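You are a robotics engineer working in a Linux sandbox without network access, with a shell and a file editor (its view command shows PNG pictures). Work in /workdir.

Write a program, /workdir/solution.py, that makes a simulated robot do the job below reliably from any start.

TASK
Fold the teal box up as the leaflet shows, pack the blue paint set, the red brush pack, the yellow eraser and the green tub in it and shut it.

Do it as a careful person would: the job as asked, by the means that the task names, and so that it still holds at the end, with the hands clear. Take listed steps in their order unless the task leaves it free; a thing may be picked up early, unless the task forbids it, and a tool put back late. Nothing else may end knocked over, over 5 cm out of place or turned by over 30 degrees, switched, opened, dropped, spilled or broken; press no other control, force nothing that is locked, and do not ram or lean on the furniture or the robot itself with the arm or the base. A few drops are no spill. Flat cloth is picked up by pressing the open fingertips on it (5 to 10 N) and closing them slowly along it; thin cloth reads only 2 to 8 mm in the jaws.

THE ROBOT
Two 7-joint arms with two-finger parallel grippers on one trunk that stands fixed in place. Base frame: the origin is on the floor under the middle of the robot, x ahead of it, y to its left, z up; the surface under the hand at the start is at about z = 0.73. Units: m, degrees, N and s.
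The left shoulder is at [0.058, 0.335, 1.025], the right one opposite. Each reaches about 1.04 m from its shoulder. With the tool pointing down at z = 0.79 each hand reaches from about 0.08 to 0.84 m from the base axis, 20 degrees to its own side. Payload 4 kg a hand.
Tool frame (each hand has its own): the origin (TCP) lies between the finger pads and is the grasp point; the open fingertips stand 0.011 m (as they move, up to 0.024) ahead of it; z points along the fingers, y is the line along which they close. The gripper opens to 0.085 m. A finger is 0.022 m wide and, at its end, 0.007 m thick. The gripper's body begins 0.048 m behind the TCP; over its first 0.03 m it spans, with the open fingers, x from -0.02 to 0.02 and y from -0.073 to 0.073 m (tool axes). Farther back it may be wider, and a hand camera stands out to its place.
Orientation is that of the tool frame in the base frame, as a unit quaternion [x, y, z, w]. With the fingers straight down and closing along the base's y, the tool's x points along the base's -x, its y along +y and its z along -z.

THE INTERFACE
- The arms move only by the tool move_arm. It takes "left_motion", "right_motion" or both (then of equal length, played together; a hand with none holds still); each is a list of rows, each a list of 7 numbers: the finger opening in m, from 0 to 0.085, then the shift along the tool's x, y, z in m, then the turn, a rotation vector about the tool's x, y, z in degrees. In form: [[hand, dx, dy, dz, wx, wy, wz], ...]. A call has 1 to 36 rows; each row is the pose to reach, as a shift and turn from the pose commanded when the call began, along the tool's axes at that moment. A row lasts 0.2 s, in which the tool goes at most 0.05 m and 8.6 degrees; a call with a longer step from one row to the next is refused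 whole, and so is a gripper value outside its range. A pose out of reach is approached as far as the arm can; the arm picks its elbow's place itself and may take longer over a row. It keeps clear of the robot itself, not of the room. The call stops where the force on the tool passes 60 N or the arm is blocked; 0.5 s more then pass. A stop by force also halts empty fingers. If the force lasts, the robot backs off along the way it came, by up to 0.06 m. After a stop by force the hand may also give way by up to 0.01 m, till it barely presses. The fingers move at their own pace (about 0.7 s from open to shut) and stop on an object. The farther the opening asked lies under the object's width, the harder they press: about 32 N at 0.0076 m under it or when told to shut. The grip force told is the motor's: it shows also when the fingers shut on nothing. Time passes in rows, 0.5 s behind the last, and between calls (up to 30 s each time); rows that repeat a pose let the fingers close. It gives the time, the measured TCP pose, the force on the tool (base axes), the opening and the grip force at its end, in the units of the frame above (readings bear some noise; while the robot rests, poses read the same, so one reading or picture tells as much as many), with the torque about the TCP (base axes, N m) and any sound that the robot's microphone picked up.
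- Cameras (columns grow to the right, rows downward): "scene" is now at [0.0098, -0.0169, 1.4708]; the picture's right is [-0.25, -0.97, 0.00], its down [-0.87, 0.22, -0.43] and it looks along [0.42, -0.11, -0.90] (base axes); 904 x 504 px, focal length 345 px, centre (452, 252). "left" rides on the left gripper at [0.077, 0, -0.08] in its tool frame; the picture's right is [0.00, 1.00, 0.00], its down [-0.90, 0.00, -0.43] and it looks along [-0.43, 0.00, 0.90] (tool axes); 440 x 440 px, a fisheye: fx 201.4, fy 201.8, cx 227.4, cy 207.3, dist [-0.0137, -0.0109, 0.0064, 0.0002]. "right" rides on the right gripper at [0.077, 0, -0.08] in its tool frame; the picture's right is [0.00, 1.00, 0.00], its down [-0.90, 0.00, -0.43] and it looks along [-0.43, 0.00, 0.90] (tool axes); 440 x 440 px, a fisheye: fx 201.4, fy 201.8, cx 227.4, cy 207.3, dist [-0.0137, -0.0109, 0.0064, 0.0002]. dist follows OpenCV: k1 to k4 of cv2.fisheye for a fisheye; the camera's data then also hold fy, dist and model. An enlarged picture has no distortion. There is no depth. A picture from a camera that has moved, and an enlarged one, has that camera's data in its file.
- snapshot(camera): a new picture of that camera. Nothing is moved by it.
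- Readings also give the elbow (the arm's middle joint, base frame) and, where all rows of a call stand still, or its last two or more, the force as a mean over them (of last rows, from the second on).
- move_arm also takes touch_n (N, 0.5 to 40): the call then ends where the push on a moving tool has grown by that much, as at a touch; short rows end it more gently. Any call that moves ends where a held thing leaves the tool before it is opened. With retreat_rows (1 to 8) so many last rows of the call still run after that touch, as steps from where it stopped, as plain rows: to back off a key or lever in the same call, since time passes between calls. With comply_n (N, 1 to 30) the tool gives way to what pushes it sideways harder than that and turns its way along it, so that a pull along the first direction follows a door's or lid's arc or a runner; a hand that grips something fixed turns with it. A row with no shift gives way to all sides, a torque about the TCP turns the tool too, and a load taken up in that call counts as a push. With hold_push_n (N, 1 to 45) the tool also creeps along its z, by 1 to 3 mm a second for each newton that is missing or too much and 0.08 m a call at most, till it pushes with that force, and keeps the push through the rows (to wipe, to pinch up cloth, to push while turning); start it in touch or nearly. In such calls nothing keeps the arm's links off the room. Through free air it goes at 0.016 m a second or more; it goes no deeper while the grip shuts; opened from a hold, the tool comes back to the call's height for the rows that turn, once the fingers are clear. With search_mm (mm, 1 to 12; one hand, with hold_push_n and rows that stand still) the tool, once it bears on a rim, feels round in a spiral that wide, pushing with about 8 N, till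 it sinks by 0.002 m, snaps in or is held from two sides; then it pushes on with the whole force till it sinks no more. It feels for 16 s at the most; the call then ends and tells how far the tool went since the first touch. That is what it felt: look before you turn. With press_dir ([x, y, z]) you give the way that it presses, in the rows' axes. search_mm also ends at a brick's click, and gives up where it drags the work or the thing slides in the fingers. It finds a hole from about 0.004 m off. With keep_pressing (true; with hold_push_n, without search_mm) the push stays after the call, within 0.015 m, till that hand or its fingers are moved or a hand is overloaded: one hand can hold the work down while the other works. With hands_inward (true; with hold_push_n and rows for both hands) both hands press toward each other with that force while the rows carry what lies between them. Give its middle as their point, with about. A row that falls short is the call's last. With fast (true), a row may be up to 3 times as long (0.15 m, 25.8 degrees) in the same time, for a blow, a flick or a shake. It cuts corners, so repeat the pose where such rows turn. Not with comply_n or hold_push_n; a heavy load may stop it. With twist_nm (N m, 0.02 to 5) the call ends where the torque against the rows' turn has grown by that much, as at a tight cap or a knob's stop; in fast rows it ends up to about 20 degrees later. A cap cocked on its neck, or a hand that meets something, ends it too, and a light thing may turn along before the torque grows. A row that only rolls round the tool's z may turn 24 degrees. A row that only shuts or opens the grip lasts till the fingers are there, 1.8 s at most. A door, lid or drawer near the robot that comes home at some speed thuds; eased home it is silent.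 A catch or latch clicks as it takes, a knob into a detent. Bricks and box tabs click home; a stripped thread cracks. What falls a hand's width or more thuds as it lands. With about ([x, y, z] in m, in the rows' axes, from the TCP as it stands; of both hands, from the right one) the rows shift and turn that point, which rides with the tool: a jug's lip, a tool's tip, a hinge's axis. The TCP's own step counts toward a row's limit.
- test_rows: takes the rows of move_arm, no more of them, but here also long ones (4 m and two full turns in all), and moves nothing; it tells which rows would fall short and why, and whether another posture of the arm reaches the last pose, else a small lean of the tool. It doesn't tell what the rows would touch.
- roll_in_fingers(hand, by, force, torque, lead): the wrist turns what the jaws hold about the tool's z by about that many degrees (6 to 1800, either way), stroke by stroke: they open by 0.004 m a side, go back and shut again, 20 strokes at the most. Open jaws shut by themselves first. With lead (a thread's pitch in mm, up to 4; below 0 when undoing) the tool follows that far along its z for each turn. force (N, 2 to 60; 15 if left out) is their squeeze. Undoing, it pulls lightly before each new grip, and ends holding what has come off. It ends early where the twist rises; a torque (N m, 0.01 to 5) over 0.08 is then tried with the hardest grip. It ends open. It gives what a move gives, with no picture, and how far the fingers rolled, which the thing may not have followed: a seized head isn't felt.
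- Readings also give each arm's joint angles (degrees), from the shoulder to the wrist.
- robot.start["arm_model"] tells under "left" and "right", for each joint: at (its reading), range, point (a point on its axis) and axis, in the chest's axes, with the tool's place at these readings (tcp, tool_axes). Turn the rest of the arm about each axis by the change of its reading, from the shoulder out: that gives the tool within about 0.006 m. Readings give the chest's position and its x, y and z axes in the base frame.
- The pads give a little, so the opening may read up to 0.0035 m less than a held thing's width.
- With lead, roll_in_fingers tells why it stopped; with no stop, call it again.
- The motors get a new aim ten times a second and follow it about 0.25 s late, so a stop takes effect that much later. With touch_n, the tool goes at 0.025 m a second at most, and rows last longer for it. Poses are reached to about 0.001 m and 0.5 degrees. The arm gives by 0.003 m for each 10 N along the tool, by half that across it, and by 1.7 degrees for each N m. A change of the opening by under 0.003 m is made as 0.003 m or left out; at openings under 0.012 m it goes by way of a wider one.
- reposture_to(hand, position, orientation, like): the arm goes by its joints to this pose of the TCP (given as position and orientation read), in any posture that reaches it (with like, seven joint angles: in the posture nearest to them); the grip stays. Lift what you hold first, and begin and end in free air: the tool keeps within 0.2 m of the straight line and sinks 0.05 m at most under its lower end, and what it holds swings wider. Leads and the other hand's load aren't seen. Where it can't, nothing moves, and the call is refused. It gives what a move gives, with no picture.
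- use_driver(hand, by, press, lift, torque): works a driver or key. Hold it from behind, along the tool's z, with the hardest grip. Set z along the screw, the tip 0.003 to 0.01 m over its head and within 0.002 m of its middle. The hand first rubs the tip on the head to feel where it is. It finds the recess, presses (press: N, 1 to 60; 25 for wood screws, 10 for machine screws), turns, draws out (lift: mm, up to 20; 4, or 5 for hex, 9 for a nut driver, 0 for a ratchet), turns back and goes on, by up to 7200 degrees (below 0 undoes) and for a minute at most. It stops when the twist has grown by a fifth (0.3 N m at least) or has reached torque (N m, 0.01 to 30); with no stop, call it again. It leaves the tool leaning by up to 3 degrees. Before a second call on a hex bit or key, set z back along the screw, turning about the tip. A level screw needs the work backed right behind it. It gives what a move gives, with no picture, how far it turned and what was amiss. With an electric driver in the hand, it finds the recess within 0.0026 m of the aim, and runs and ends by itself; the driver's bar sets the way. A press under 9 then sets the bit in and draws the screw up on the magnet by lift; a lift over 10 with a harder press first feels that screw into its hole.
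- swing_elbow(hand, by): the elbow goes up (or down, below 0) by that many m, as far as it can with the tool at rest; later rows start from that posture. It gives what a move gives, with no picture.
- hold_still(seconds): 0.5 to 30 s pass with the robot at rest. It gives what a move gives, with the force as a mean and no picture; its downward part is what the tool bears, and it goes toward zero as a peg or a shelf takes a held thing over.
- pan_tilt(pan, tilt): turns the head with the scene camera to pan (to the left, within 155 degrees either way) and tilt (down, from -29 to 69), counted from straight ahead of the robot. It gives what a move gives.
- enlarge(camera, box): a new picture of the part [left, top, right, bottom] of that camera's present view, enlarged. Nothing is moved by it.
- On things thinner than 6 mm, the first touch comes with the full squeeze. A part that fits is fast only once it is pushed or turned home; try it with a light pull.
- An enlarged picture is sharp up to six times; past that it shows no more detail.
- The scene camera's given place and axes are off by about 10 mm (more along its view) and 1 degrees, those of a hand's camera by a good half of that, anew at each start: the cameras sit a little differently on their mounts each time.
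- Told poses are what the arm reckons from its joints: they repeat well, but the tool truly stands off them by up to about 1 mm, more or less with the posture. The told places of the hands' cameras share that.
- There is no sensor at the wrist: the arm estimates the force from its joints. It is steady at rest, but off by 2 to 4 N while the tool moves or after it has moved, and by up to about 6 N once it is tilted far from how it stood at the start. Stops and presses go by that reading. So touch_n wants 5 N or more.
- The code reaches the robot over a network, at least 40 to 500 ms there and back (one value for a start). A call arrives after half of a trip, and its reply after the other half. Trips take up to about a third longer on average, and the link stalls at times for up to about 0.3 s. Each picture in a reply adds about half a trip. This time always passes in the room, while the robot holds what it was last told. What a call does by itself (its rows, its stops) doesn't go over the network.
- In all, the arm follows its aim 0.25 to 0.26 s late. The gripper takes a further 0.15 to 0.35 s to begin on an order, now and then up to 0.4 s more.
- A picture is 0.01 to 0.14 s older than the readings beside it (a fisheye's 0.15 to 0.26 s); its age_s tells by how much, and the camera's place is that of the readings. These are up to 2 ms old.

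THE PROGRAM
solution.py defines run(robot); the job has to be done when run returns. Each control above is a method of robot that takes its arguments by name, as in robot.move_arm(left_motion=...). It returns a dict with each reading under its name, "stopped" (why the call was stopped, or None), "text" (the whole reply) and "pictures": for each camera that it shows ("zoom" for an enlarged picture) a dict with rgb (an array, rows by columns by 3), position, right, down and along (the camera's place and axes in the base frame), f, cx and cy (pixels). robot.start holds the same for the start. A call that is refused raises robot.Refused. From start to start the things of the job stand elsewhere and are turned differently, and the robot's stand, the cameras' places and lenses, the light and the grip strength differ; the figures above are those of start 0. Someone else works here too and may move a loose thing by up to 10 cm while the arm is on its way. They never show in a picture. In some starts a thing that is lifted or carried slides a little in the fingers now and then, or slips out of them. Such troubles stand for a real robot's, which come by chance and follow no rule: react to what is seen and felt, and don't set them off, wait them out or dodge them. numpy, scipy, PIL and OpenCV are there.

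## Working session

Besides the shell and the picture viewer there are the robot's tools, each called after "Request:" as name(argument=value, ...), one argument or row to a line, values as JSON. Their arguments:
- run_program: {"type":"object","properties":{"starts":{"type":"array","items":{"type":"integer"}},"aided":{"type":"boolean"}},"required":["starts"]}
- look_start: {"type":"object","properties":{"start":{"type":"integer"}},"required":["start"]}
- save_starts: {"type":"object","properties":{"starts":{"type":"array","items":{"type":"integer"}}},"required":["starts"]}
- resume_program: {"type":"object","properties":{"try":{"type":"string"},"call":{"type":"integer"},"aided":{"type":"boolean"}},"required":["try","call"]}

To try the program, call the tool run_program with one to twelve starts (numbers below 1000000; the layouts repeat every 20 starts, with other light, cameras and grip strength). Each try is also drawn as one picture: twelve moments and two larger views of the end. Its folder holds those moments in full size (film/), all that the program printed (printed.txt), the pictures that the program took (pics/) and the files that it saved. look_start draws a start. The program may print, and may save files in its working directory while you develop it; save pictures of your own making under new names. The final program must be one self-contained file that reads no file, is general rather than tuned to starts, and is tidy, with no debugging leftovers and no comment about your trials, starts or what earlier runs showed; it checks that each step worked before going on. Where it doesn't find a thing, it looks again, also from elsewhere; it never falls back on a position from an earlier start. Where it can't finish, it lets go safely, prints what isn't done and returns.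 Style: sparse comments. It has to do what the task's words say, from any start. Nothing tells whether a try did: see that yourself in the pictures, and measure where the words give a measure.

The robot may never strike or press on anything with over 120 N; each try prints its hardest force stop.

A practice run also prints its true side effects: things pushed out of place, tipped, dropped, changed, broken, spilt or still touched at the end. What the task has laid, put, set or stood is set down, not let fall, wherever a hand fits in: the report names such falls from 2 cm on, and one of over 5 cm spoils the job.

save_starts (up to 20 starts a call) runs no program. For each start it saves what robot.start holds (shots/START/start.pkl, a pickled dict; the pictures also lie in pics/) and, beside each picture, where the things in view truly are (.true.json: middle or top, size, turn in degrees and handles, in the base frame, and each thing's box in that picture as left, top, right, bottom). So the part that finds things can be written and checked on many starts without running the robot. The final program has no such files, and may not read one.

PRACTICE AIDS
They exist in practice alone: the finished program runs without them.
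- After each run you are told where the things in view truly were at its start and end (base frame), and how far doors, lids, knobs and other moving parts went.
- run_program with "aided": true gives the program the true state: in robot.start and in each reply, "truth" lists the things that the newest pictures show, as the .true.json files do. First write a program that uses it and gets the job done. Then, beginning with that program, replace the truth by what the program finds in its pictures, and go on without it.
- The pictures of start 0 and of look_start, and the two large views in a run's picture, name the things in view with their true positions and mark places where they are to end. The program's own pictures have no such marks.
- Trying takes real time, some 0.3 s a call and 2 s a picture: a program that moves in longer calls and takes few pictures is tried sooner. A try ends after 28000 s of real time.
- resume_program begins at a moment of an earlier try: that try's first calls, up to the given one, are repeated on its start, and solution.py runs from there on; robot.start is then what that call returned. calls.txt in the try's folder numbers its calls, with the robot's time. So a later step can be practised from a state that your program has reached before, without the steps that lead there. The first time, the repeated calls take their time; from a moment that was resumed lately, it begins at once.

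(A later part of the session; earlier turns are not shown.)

View /workdir/tmp/a.png

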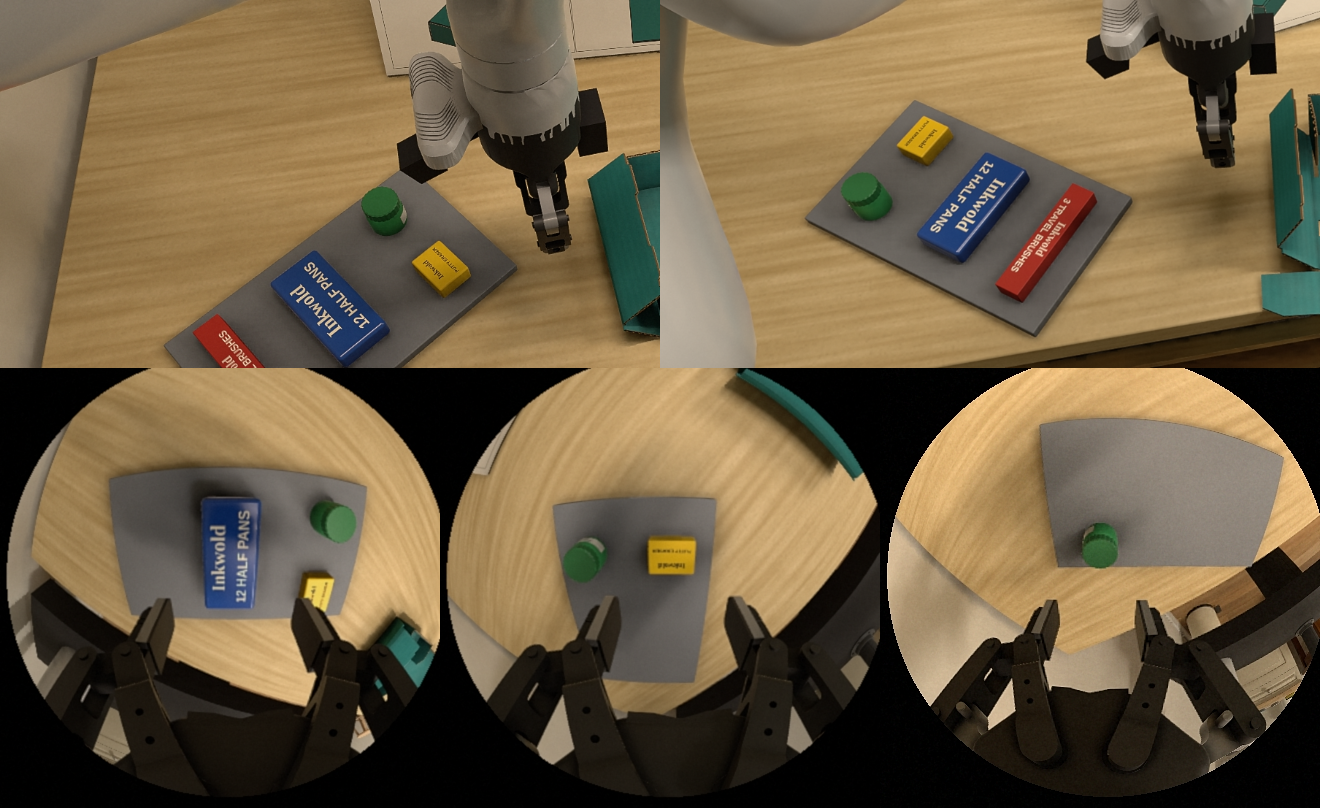

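```bash
cd /workdir && cat src/a_core.py src/b_model.py src/mk.py
```

```text
"""Folds the teal box as its leaflet shows, packs the four goods and shuts it.

Box frame (mm): origin on the table under the middle of the floor, Y toward the front wall,
X along that wall and away from the robot.
"""
import re
from itertools import product

import cv2
import numpy as np
from scipy.ndimage import map_coordinates
from scipy.optimize import least_squares
from scipy.spatial.transform import Rotation as Rot

HANDS = ('left', 'right')
EX, EY, EZ = np.eye(3)


class Failed(Exception):
    pass


def sind(a):
    return np.sin(np.radians(a))


def cosd(a):
    return np.cos(np.radians(a))


def wrap(a, period=360):
    return (a + period / 2) % period - period / 2


def turn(axis, deg):
    return Rot.from_rotvec(np.asarray(axis) / np.linalg.norm(axis) * np.radians(deg)).as_matrix()


def tip_ahead(opening):
    s = (opening / 2 - 0.0055) / 0.0575
    return 0.011 + 0.0575 * (np.sqrt(1 - s * s) - 0.766)


def stance(cam, lean=0.0, toward=0.0):
    """Fingers down, the hand's camera at heading cam, the hand leaning toward heading toward."""
    x = turn(EZ, cam) @ EX
    return turn(turn(EZ, toward) @ EY, lean) @ np.column_stack([x, np.cross(-EZ, x), -EZ])


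class Pose:
    def __init__(self, p, R, w):
        self.p, self.R, self.w = np.array(p, float), R, w

    def moved(self, d=(0, 0, 0), w=None):
        return Pose(self.p + d, self.R, self.w if w is None else w)

    def backed(self, d, w=None):
        return self.moved(-self.R[:, 2] * d, w)

    def toward(self, other, t):
        r = Rot.from_matrix(self.R.T @ other.R).as_rotvec()
        return Pose(self.p + (other.p - self.p) * t, self.R @ Rot.from_rotvec(r * t).as_matrix(), other.w)


class Frame:
    def __init__(self, o, yaw):
        self.o, self.yaw, self.R = np.array(o, float), yaw, turn(EZ, yaw)

    def world(self, mm):
        return self.o + np.asarray(mm, float) @ self.R.T / 1000

    def local(self, p):
        return (np.asarray(p) - self.o) @ self.R * 1000

    def toward(self, other, t):
        return Frame(self.o + (other.o - self.o) * t, self.yaw + wrap(other.yaw - self.yaw) * t)

    def near(self, other, mm, deg):
        return np.linalg.norm(self.local(other.o)[:2]) < mm and abs(wrap(self.yaw - other.yaw)) < deg

    def tip(self, mm, R, w=0.0, at=(0, 0, 0)):
        """The pose that brings at (mm, tool axes, from between the fingertips) to mm."""
        R = self.R @ R
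        return Pose(self.world(mm) - R @ (np.array(at) / 1000 + EZ * tip_ahead(w)), R, w)


class Rig:
    """Moves the hands through absolute poses."""

    def __init__(self, robot):
        self.robot, self.last = robot, robot.start
        self.cmd = {h: self.measured(h) for h in HANDS}

    def measured(self, h):
        r = self.last
        return Pose(r[h + '_position'], Rot.from_quat(r[h + '_orientation']).as_matrix(), r[h + '_grip_width'])

    def force(self, h):
        return np.array(self.last[h + '_wrist_force'])

    def lag(self, h):
        """How far the hand is pushed off its commanded place, in mm."""
        return (self.measured(h).p - self.cmd[h].p) * 1000

    def sync(self, *hands):
        for h in hands or HANDS:
            self.cmd[h] = self.measured(h).moved(w=self.cmd[h].w)

    def wait(self, seconds):
        self.last = self.robot.hold_still(seconds=seconds)

    def rows(self, paths, step, deg):
        rows, at = {h: [] for h in paths}, self.cmd
        for i in range(max(map(len, paths.values()))):
            to = {h: p[min(i, len(p) - 1)] for h, p in paths.items()}
            n = max(max(np.linalg.norm(to[h].p - at[h].p) / step,
                        np.degrees(Rot.from_matrix(at[h].R.T @ to[h].R).magnitude()) / deg) for h in paths)
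            n = max(1, int(np.ceil(n - 1e-6)))
            for h in paths:
                rows[h] += [at[h].toward(to[h], (j + 1) / n) for j in range(n)]
            at = to
        return rows

    def go(self, left=None, right=None, step=0.03, deg=8.0, **options):
        """Returns False if the move was stopped."""
        paths = {h: p if isinstance(p, list) else [p] for h, p in zip(HANDS, (left, right)) if p is not None}
        for _ in range(40):
            rows, motion = self.rows(paths, step, deg), {}
            for h in paths:
                c = self.cmd[h]
                motion[h + '_motion'] = [[float(np.clip(q.w, 0, 0.085)), *map(float, c.R.T @ (q.p - c.p)),
                                          *map(float, Rot.from_matrix(c.R.T @ q.R).as_rotvec(degrees=True))]
                                         for q in rows[h][:36]]
                self.cmd[h] = rows[h][:36][-1]
            self.last = self.robot.move_arm(**motion, **options)
            why, done = self.last['stopped'], 36
            if why:
                row = re.search(r'row (\d+)', why)
                for h in paths:
                    self.cmd[h] = rows[h][:int(row.group(1)) if row else 1][-1]
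                    self.sync(h)
                # Card that springs off a finger counts as a held thing leaving the tool.
                if not (row and 'left the tool' in why):
                    return False
                done = int(row.group(1)) - 1
            paths = {h: r[done:] for h, r in rows.items()}
            if not any(paths.values()):
                return True
        return False

    def move(self, h, path, **options):
        return self.go(**{h: path}, **options)

    def both(self, pairs, **options):
        return self.go(**{h: [p[h] for p in pairs] for h in HANDS}, **options)

    def reposture(self, h, pose):
        self.last = self.robot.reposture_to(hand=h, position=pose.p.tolist(), like=[0, 40, 0, 90, 0, 60, -100],
                                            orientation=Rot.from_matrix(pose.R).as_quat().tolist())
        self.sync(h)


CARD = 2.6


def mirrored(half):
    return [(-x, y) for x, y in half[:1]] + half + [(-x, y) for x, y in half[:0:-1]]


def blank():
    """name: (parent, outline as it lies flat); an outline runs anticlockwise and begins with its crease."""
    shapes = {
        'floor': (None, mirrored([(81.5, -86.6), (81.5, 86.6)])),
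        'front': ('floor', mirrored([(82, 86.6), (82, 137.8)])),
        'top': ('front', mirrored([(82, 137.8), (82, 144.5)])),
        'inner': ('top', mirrored([(78.5, 144.5), (76.5, 194.7), (63, 194.7), (61, 197.2), (28, 197.2), (26, 194.7)])),
        'back': ('floor', mirrored([(-82, -86.6), (-82, -137.7)])),
        'lid': ('back', mirrored([(-77.5, -137.7), (-77.5, -300.7)])),
        'flap': ('lid', mirrored([(-72.4, -300.7), (-60.4, -343.7)]))}
    ear = lambda end: [(85, 83.3), (130.8, 83.3), (130.8, end - 20), (120, end), (85, end)]
    for s, tag in ((-1, '-'), (1, '+')):
        for name, parent, outline, e in (
                ('side', 'floor', [(81.5, 83.3), (81.5, -83.3), (132.7, -83.3), (132.7, 83.3)], 1),
                ('front ear', 'side' + tag, ear(143.7), 1), ('back ear', 'side' + tag, ear(141.5), -1),
                ('wing', 'lid', [(77.5, -142.7), (77.5, -295), (120, -278), (120, -190), (109.5, -170.7),
                                 (101.5, -158.2), (91.5, -148.2)], 1)):
            points = [(s * x, e * y) for x, y in outline]
            shapes[name + tag] = parent, points if s * e > 0 else points[1::-1] + points[:1:-1]
    return shapes


class Panel:
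    def __init__(self, parent, outline):
        corners = np.array([(x, y, CARD / 2) for x, y in outline])
        self.parent, self.pivot, self.axis = parent, corners[0], corners[1] - corners[0]
        points, tangents = [], []
        for a, b in zip(corners, np.roll(corners, -1, 0)):
            length = np.linalg.norm(b - a)
            for s in np.linspace(0, 1, int(length / 5) + 2)[1:-1]:
                points.append(a + (b - a) * s)
                tangents.append((b - a) / length)
        self.points, self.tangents = np.array(points), np.array(tangents)


PANELS = {name: Panel(*shape) for name, shape in blank().items()}


def descendants(name):
    return [name] + [d for n, p in PANELS.items() if p.parent == name for d in descendants(n)]


def outline(box, fold, eye, names=PANELS):
    """Points on the edges of the faces that look toward eye, the edges' directions and their outward normals."""
    placed = {'floor': (np.eye(3), np.zeros(3))}

    def place(name):
        if name not in placed:
            panel = PANELS[name]
            (R, t), bend = place(panel.parent), turn(panel.axis, fold[name])
            placed[name] = R @ bend, t + R @ (panel.pivot - bend @ panel.pivot)
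        return placed[name]

    parts, eye = [], box.local(eye)
    for name in names:
        (R, t), panel = place(name), PANELS[name]
        points, tangents = panel.points @ R.T + t, panel.tangents @ R.T
        face = R[:, 2] * np.sign(R[:, 2] @ (eye - points[0]))
        parts.append((points + face * CARD / 2, tangents, panel.tangents[:, [1, 0, 2]] * [1, -1, 0] @ R.T))
    points, tangents, normals = map(np.vstack, zip(*parts))
    return box.world(points), tangents @ box.R.T, normals @ box.R.T


class Good:
    """size is (along the fingers' width, between the fingers, height); place and heading are in the box frame."""

    def __init__(self, name, size, place, heading):
        self.name, self.size, self.place, self.heading = name, size, place, heading
        self.colour, self.round = name.split()[0], 'tub' in name


GOODS = (Good('red brush pack', (128, 26, 18), (0, -57), 0), Good('blue paint set', (112, 52, 21), (0, -3), 0),
         Good('yellow eraser', (34, 44, 18), (-28, 47), 90), Good('green tub', (36, 36, 37), (29, 47), 90))
"""mk.py [truth|eyes|final] [run stage [last]] -> solution.py"""
import sys, glob, pickle, base64, py_compile
mode = sys.argv[1]; rd = lambda n: open('/workdir/src/' + n + '.py').read()
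parts = {'truth': ['a_core', 't_truth', 'd_job', 'z_dev'], 'eyes': ['a_core', 'b_model', 'c_eyes', 'd_job', 'z_dev'], 'final': ['a_core', 'b_model', 'c_eyes', 'd_job', 'e_run']}[mode]
s = ''.join(map(rd, parts))
if len(sys.argv) > 2:
    if sys.argv[2] != '-':
        d = glob.glob('/workdir/runs/%s_*' % sys.argv[2])[0]; b = open('%s/stage%s.pkl' % (d, sys.argv[3]), 'rb').read(); n = pickle.loads(b)['n']
        s += '\nSTAGE, FIRST, KEPT = %s, %d, %r\n' % (sys.argv[3], n, base64.b64encode(b).decode()); print('resume', d.split('/')[-1], 'call', n)
    if len(sys.argv) > 4: s += 'LAST = %s\n' % sys.argv[4]
open('/workdir/solution.py', 'w').write(s); py_compile.compile('/workdir/solution.py', doraise=True); print(len(s.split('\n')), 'lines')
```

```bash
cd /workdir && cat src/d_job.py
```

```text
CAM = {'left': 90, 'right': -90}
OTHER = {'left': 'right', 'right': 'left'}
SIDE = {'left': -1, 'right': 1}
END = {'left': 1, 'right': -1}
BACK = np.array([0, -86.6, 1.3])


def strip(wall, top, inner, r=50.2):
    """(Y, Z) of the point r along the inner wall, for these folds of the front strip."""
    p, t = np.array([86.6, 1.3]), 0
    for length, a in ((51.2, wall), (6.7, top), (r, inner)):
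        t += a
        p = p + length * np.array([cosd(t), sind(t)])
    return p


def strip_face(wall, top, inner, r):
    t = wall + top + inner
    return strip(wall, top, inner, r) + 1.3 * np.array([sind(t), -cosd(t)])


def ray(t):
    """The direction of a panel behind the floor that is folded up by t in all."""
    return np.array([0, -cosd(t), sind(t)])


def lid_point(back, lid, s):
    return BACK + ray(back) * 51.2 + ray(back + lid) * s


def axes(y, z):
    return np.column_stack([np.cross(y, z), y, z])


class Pad:
    """Poses for the outer finger's pad, d beyond a crease and z above the table."""

    def __init__(self, box, crease, out, cam):
        self.box, self.crease, self.out, self.R = box, np.array(crease, float), out, stance(cam)
        self.side = np.sign(self.R[:, 1] @ out)

    def __call__(self, d, z, lean=12):
        R = turn(np.cross(EZ, self.out), lean) @ self.R
        return self.box.tip(self.crease + self.out * d + EZ * z, R, 0.03, [0, self.side * 15, 0])

    def angle(self, pose):
        p = self.box.local(pose.p + pose.R @ [0, self.side * pose.w / 2, tip_ahead(pose.w)]) - self.crease
        return np.degrees(np.arctan2(p[2] - 1.3, p @ self.out)) - 2


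def pads(box, x, z, y=0, lean=12, lift=None):
    return {h: Pad(box, (0, y, 0), s * EX, CAM[h])(x, z + (lift[h] if lift else 0), lean) for h, s in SIDE.items()}


def stretch(h, pose):
    """The distance from shoulder to wrist; the arm is straight at 0.735 m."""
    return np.linalg.norm(pose.backed(0.31).p - [0.06, END[h] * 0.33, 1.025])


class Job:
    def __init__(self, robot):
        self.robot, self.g, self.eyes = robot, Rig(robot), Eyes(robot)
        self.box, self.fold = None, dict.fromkeys(PANELS, 0.0)

    def look(self, *names):
        """Finds the box anew and returns the folds named."""
        self.box = self.eyes.find_box(self.box, self.fold, names)
        return [self.fold[n] for n in names]

    def park(self, *hands, w=None):
        paths = {}
        for h in hands or HANDS:
            c = self.g.cmd[h]
            paths[h] = [c.moved(EZ * max(0, self.box.o[2] + 0.11 - c.p[2])),
                        self.box.tip([0, END[h] * 170, 110], stance(CAM[h]), c.w if w is None else w)]
        self.g.go(**paths)
        self.g.sync(*paths)

    def hold(self, h, x, y, lean=20, force=18):
        """Holds the box down by its floor; the arm's give keeps up the push."""
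        g, R = self.g, stance(CAM[h], lean, CAM[h])
        q = self.box.tip([x, y, 2.6 + 11 * sind(lean)], R, 0.05)
        g.move(h, [q.moved(EZ * 0.075), q.moved(EZ * 0.007)])
        g.sync(h)
        idle = g.force(h)[2]
        g.move(h, q.moved(EZ * -0.008), step=0.005)
        more = np.clip((force / max(g.force(h)[2] - idle, 4) - 1) * max(g.lag(h)[2], 4), -3, 16)
        g.move(h, q.moved(EZ * -(8 + more) / 1000), step=0.005)

    def survey(self):
        """Finds the blank, feels the table's height and calibrates the cameras on the blank."""
        g = self.g
        g.go(**{h: Pose([0.44, g.cmd[h].p[1] + END[h] * 0.06, 1.04], g.cmd[h].R, 0.0) for h in HANDS})
        high = {h: Pose([0.40, END[h] * 0.44, 1.03], stance(CAM[h]), 0.0) for h in HANDS}
        for h in HANDS:
            g.reposture(h, high[h])
        self.robot.pan_tilt(pan=-10, tilt=60)
        box = self.eyes.find_blank()
        g.go(left=Pose(box.o + [-0.05, 0.38, 0.22], stance(90), 0.0),
             right=[box.tip([0, 0, 200], stance(-90)), box.tip([0, 0, 25], stance(-90))])
        if g.go(right=box.tip([0, 0, -15], stance(-90)), step=0.003, touch_n=8):
            raise Failed('feeling the table')
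        table = g.measured('right').p[2] - tip_ahead(0) - CARD / 1000
        g.go(right=g.cmd['right'].moved(EZ * 0.2))
        shots = []
        for cam, x, y in ((-100, -20, 20), (-100, -20, -150), (-10, -60, -60), (80, -20, -60), (-10, -40, -220)):
            g.go(right=Pose(box.o + [x / 1000, y / 1000, 0.22], stance(cam), 0.0))
            shots.append(self.eyes.shot('right', g.measured('right')))
        g.go(left=Pose(box.o + [-0.05, 0.22, 0.2], stance(90), 0.0), right=high['right'])
        shots.append(self.eyes.shot('left', g.measured('left')))
        g.go(left=high['left'])
        self.box = self.eyes.calibrate(Frame([*box.o[:2], table], box.yaw), shots)

    def take(self, *grip):
        """Lifts the flat blank between one pad of each hand."""
        g, box = self.g, self.box
        g.both([pads(box, 142, 25, *grip)])
        g.sync()
        g.both([pads(box, 141, -0.5, *grip)], step=0.01)
        g.both([pads(box, 127.7, -0.5, *grip), pads(box, 126.7, 9, *grip)], step=0.004)

    def place_blank(self):
        g = self.g
        for attempt in range(4):
            way = self.eyes.way_to_work(self.box)
            if self.box.near(way[-1], 12, 3):
                return
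            grip = min(((y, lean) for lean in (12, 8) for y in (0, -35, 35, -70, 70)),
                       key=lambda k: max(0.7, *(stretch(h, q) for h, q in pads(self.box, 142, 25, *k).items())))
            g.both([pads(self.box, 142, 70, *grip)])
            self.look()
            way = self.eyes.way_to_work(self.box)
            self.take(*grip)
            g.both([pads(a.toward(b, t), 126.7, 9, *grip) for a, b in zip(way, way[1:]) for t in np.linspace(0.1, 1, 10)],
                   step=0.01, deg=3)
            g.both([pads(way[-1], x, z, *grip) for x, z in ((127.7, 2), (142, 2), (142, 25))], step=0.006)
            g.both([pads(way[-1], 145, 100)])
            self.box = way[-1]
            self.look()
        raise Failed('laying the blank straight')

    def buckle(self):
        """Squeezes the blank edge to edge, so that both sides start up along their creases."""
        g, box = self.g, self.box
        self.take()
        for x in (122.7, 116.7, 109.4):
            g.both([pads(box, x, 28, lift={h: -g.lag(h)[2] for h in HANDS})], step=0.004)
        g.wait(4)
        g.both([pads(box, 142, 28), pads(box, 142, 15)], step=0.01)
        g.sync()
        g.both([pads(box, 150, 110)])

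    def bend_side(self, h, start, top, seconds):
        g, s = self.g, SIDE[h]
        pad = Pad(self.box, [s * 81.5, END[h] * 35, 0], s * EX, CAM[h])
        edge = lambda a: pad(51.2 * cosd(a) - 7, 1 + 46 * (sind(a) - sind(12)))
        face = lambda a: pad(40 * cosd(a), 1.3 + 40 * sind(a), 15)
        g.move(h, pad(60, 80))
        self.hold(OTHER[h], -s * 18, -END[h] * 55)
        g.move(h, pad(60, 30))
        if start < 55:
            g.move(h, [pad(59, 1), pad(45, 1)], step=0.007)
            g.move(h, [edge(a) for a in (24, 36, 48, 60)], step=0.005)
        aim = top + 6
        g.move(h, [face(a) for a in np.linspace(80, aim, 6)], step=0.008)
        for _ in range(3):
            short = top - pad.angle(g.measured(h))
            if short < 1.5:
                break
            aim = min(aim + 2.2 * short, top + 30)
            g.move(h, face(aim), step=0.005)
        g.wait(seconds)
        g.move(h, [face(a) for a in np.linspace(aim, 80, 4)[1:]] + [pad(20, 80)], step=0.015)
        self.park()

    def fold_sides(self):
        self.buckle()
        self.look('side-', 'side+')
        for h, name in zip(HANDS, ('side-', 'side+')):
            self.bend_side(h, self.fold[name], 141, 10)
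            self.look('side-', 'side+')

    def bend_ear(self, h, s, top, seconds):
        g, e = self.g, END[h]
        R = stance(CAM[h], 12 if s < 0 and e < 0 else 0, 0)

        def at(a, off=0, up=0):
            along, normal = np.array([-s * sind(a), e * cosd(a), 0]), np.array([s * cosd(a), e * sind(a), 0])
            half = 1.3 + abs(normal @ R[:, 0]) * 11 + abs(normal @ R[:, 1]) * 10
            return self.box.tip([s * 81.5, e * 83.3, 14 + up] + along * 36 + normal * (half + off), R)

        g.move(h, [at(-15, 16, 70), at(-15, 16)])
        g.move(h, [at(a) for a in np.linspace(-10, top, 11)], step=0.015)
        g.wait(seconds)
        g.move(h, [at(a) for a in np.linspace(top, 65, 5)] + [at(65, 0, 70)], step=0.02)

    def fold_ears(self):
        g = self.g
        for h, y, lean, force, top, seconds in (('left', -50, 25, 15, 152, 6), ('right', 28, 25, 15, 157, 8)):
            self.hold(OTHER[h], 0, y, lean, force)
            for s in (-1, 1):
                self.bend_ear(h, s, top, seconds)
            self.park()
            self.look('side-', 'side+', 'front ear-', 'front ear+', 'back ear-', 'back ear+')
        g.both([pads(self.box, 105, 80), pads(self.box, 105, 38)])
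        g.both([pads(self.box, 78, 38)] * 3 + [pads(self.box, 105, 38), pads(self.box, 105, 80)], step=0.01)
        self.park()
        self.look('side-', 'side+', 'front ear-', 'front ear+', 'back ear-', 'back ear+')

    def raise_front(self):
        g = self.g
        pad = Pad(self.box, (0, 0, 0), EY, 0)
        g.go(left=[pad(204, 90), pad(204, 25)])
        g.sync('left')
        g.go(left=[pad(202.7, -0.5), pad(187.7, -0.5)], step=0.006)
        g.go(left=[pad(141 + 39.7 * cosd(a), 2 + 39.7 * sind(a)) for a in np.linspace(0, 62, 5)], step=0.003)
        g.wait(3)
        g.go(left=[pad(204, 35), pad(204, 25)], step=0.015)
        g.sync('left')
        g.go(left=[pad(202, 2), pad(188, 2)], step=0.007)
        g.go(left=[pad(*strip(1.7 * u, 8 + u, 8 + u) - [6 - 0.3 * u, 12]) for u in (4, 8, 12, 16, 20)], step=0.007)
        g.go(left=[pad(*strip_face(a, b, b, 39), 15) for a, b in ((55, 22), (75, 20), (90, 22))], step=0.007)
        g.go(left=[pad(*strip_face(a, 5, b, 39), 15) for a, b in ((70, 35), (45, 25))] + [pad(175, 80), pad(175, 120)],
             step=0.015)
        g.sync('left')

    def roll_front(self):
        g = self.g
        edge = lambda p, side, lean=0: self.box.tip([0, *p], stance(90, -lean, 90), 0.05, [side * 11, 0, 0])
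        g.go(left=[edge((175, 110), -1), edge((175, 70), -1)])
        g.go(left=[edge(strip_face(*a), -1) for a in ((50, 0, 25, 35), (75, 5, 30, 32), (90, 8, 38, 28))], step=0.01)
        # The narrow wall top only folds if it is pushed close to its own crease.
        g.go(left=edge(strip_face(90, 8, 38, 10), -1), step=0.007)
        g.go(left=[edge(p, -1) for p in ((77, 62), (74, 57), (71, 52), (69, 47), (68, 42), (68, 38))], step=0.003)
        g.wait(2)
        g.go(left=[edge((84, 53), 1), edge(strip_face(90, 80, 25, 30), 1)], step=0.007)
        for arc in (((45, 33, 5), (60, 36, 10), (75, 38, 13)), ((90, 38, 13), (100, 38, 13)),
                    ((110, 38, 13), (120, 42, 13), (130, 48, 13))):
            g.go(left=[edge(strip_face(90, 88, a, r), 1, lean) for a, r, lean in arc], step=0.005, deg=3)
        g.wait(2)
        g.go(left=[edge((68, 20), 1, 10), edge((62, 30), 1, 0), edge((62, 110), 1, 0)], step=0.01)

    def seat_front(self):
        g = self.g
        over = lambda z: self.box.tip([0, 82, z], stance(90))
        g.go(left=[over(100), over(62)])
        g.sync('left')
        g.go(left=over(30), step=0.003)
        g.wait(4)
        g.go(left=over(110))

    def fold_front(self):
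        self.hold('right', 0, -26, 33, 30)
        self.look()
        self.raise_front()
        self.look('front', 'top', 'inner')
        self.roll_front()
        self.park('left')
        self.look('front', 'top', 'inner')
        self.seat_front()
        self.park()
        self.look('front', 'top', 'inner', 'back ear-', 'back ear+')

    def on_flap(self, back, lid, flap, w=0.0):
        t = back + lid + flap
        return self.box.tip(lid_point(back, lid, 163) + ray(t) * 21, axes(-ray(t + 90), -ray(t))).moved(w=w)

    def on_wing(self, s, a, tilt=25, w=0.0, back=42, lid=12):
        up, inside = ray(back + lid), ray(back + lid + 90)
        out, normal = s * EX * cosd(a) + inside * sind(a), inside * cosd(a) - s * EX * sind(a)
        z = -(up * cosd(tilt) + out * sind(tilt))
        return self.box.tip(lid_point(back, lid, 140.3) + s * 77.5 * EX + out * 43 + z * 21, axes(-normal, z)).moved(w=w)

    def raise_back(self):
        g = self.g
        self.hold('left', 0, 28, 25, 20)
        self.look()
        pad = Pad(self.box, BACK * EY, -EY, 0)
        arc = lambda a: pad(51 + 199 * cosd(a), 51.2 * sind(min(0.4 * a, 5)) + 199 * sind(a))
        g.go(right=[pad(266, 100), pad(266, 25)])
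        g.sync('right')
        g.go(right=[pad(265, -0.5), pad(251, -0.5)], step=0.006)
        g.go(right=[arc(a) for a in range(5, 56, 5)], step=0.012)
        g.wait(2)
        g.go(right=[arc(a) for a in (48, 40, 32, 25)] + [pad(267, 95)], step=0.012)
        q = self.on_flap(0, 24, 8)
        g.go(right=[pad(287, 150), q.backed(0.05, 0.07)])
        g.sync('right')
        self.look('back', 'lid', 'flap')
        g.go(right=q.moved(w=0.07), step=0.015)
        g.go(right=q)
        g.go(right=[self.on_flap(a, 18, -a / 10) for a in np.linspace(10, 98, 10)], step=0.015)
        g.wait(2)
        q = self.on_flap(42, 12, 0, 0.085)
        g.go(right=[self.on_flap(a, 12, 0) for a in (85, 72, 60, 50, 42)], step=0.02)
        g.go(right=[q, q, q.backed(0.045)])
        self.look('back', 'lid', 'flap')

    def bend_wing(self, s, top, seconds):
        g, q, up = self.g, self.on_wing(s, 0), self.box.R @ ray(54)
        g.go(right=[self.on_wing(s, 0, 3).moved(up * 0.085, 0.085), q.moved(up * 0.025, 0.085), q.moved(w=0.085)], step=0.025)
        g.go(right=q)
        g.go(right=[self.on_wing(s, a) for a in np.linspace(0, top, 17)], deg=6)
        g.wait(seconds)
        g.go(right=[self.on_wing(s, a) for a in np.linspace(top, 88, 6)])
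        q = self.on_wing(s, 88, w=0.035)
        g.go(right=[q, q, q.backed(0.03), q.moved(up * 0.11)], step=0.02)
        g.go(right=self.on_flap(42, 12, 0, 0.085).backed(0.06))

    def bend_flap(self, top, seconds):
        g, q = self.g, self.on_flap(42, 12, 0)
        g.go(right=q.moved(w=0.085), step=0.02)
        g.go(right=q)
        g.go(right=[self.on_flap(42 - 31 * t, 12 - 12 * t, top * t) for t in np.linspace(0, 1, 15)], deg=5)
        g.wait(seconds)
        g.go(right=[self.on_flap(11 + 29 * t, 0, top + (85 - top) * t) for t in np.linspace(0, 1, 6)])
        q = self.on_flap(40, 0, 85, 0.04)
        g.go(right=[q, q, q.backed(0.07)], step=0.02)
        g.go(right=self.box.tip([0, -330, 300], stance(0), 0.04))

    def fold_lid(self):
        for s in (-1, 1):
            self.bend_wing(s, 152, 12)
            self.look('back', 'lid', 'flap', 'wing-', 'wing+')
        self.bend_flap(140, 8)
        self.park('left')
        self.look('back', 'lid', 'flap', 'wing-', 'wing+')

    def grips(self, good, at):
        """The poses that take and set down a good: upright, or leaning along it where the reach asks for that."""
        w, z = (good.size[1] - 3) / 1000, max(6, good.size[2] - 22)
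        options = []
        for cam in (0, 180):
            if -150 < wrap(at.yaw + cam) < 120:
                for lean in (0, -14, 14):
                    pair = (at.tip([0, 0, z], stance(cam, lean, cam), w),
                            self.box.tip([*good.place, z + CARD], stance(good.heading, lean, good.heading), w))
                    reach = max(stretch('left', q.moved(EZ * 0.09)) for q in pair)
                    options.append((max(reach, 0.68) + abs(lean) * 3e-4 + abs(wrap(at.yaw + cam - 20)) * 1e-5, pair))
        return min(options, key=lambda o: o[0])[1]

    def pack(self):
        g = self.g
        for good in GOODS:
            q, p = self.grips(good, self.eyes.find_good(good))
            w = q.w
            g.go(left=q.moved(EZ * 0.09, w + 0.02))
            self.eyes.shot('left', g.measured('left'))
            g.go(left=q.moved(w=w + 0.02), step=0.02)
            g.go(left=q)
            g.go(left=[q.moved(EZ * 0.06), p.moved(EZ * 0.07)])
            g.go(left=[p.moved(EZ * 0.02), p], step=0.012)
            g.go(left=[p.moved(w=w + 0.008)] * 3 + [p.moved(EZ * 0.08, w + 0.008)], step=0.02)
            self.park('left')
            self.look()

    def shut(self):
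        g, box = self.g, self.box
        push = lambda p, lean: box.tip(p, stance(-90, lean, -90), 0, [-11, 0, 0])
        behind = lambda back, lid, s: lid_point(back, lid, s) - ray(back + lid + 90) * 1.3
        front = lambda y, z: box.tip([0, y, z], stance(90, 35, 90), 0.06, [-11, 0, 0])
        tuck = lambda y, z: box.tip([0, y, z], stance(0, 15, 90), 0.06, [0, -30, 0])
        g.go(left=[front(110, 110), front(100, 38), front(88.5, 38)],
             right=[push([0, -330, 200], 0), push([0, -330, 75], 0)], step=0.02)
        g.go(right=[push(behind(b, a, 163) - EZ * 16, 0) for b, a in ((12, 20), (20, 24), (28, 28), (35, 30))], step=0.015)
        g.go(right=[push(behind(36, 28, 140), 35), push(behind(38, 26, 90), 52), push(behind(42, 22, 15), 52)],
             step=0.015, deg=5)
        g.go(right=[push(behind(b, 20, 8), lean) for b, lean in ((55, 42), (68, 32), (80, 22), (88, 15))]
             + [push(behind(88, 20, 8) + EY * 5, 15)], step=0.008)
        g.wait(4)
        g.go(right=[push(behind(91, a, s), lean)
                    for a, s, lean in ((25, 40, 15), (35, 45, 15), (45, 48, 15), (55, 55, 20), (66, 72, 30))], step=0.008)
        g.go(left=[front(130, 60), tuck(170, 110), tuck(110, 135)])
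        g.go(left=tuck(100, 97), step=0.008)
        g.go(right=[push([0, -70, 110], 30), push([0, -110, 70], 20), push([0, -105, 30], 20), push([0, -88.5, 30], 20)],
             step=0.02)
        g.go(left=[tuck(y, z) for y, z in ((88, 88), (78, 78), (74, 70), (74, 59))], step=0.005)
        g.go(left=[tuck(y, z) for y, z in ((110, 59), (112, 45), (112, 34))], step=0.006)
        g.wait(3)
        g.go(left=[tuck(115, 100), tuck(220, 150)], right=[push([0, -120, 40], 20), push([0, -220, 150], 10)])
        self.look('back', 'lid')


STEPS = (Job.survey, Job.place_blank, Job.fold_sides, Job.fold_ears, Job.fold_front,
         Job.raise_back, Job.fold_lid, Job.pack, Job.shut)
```

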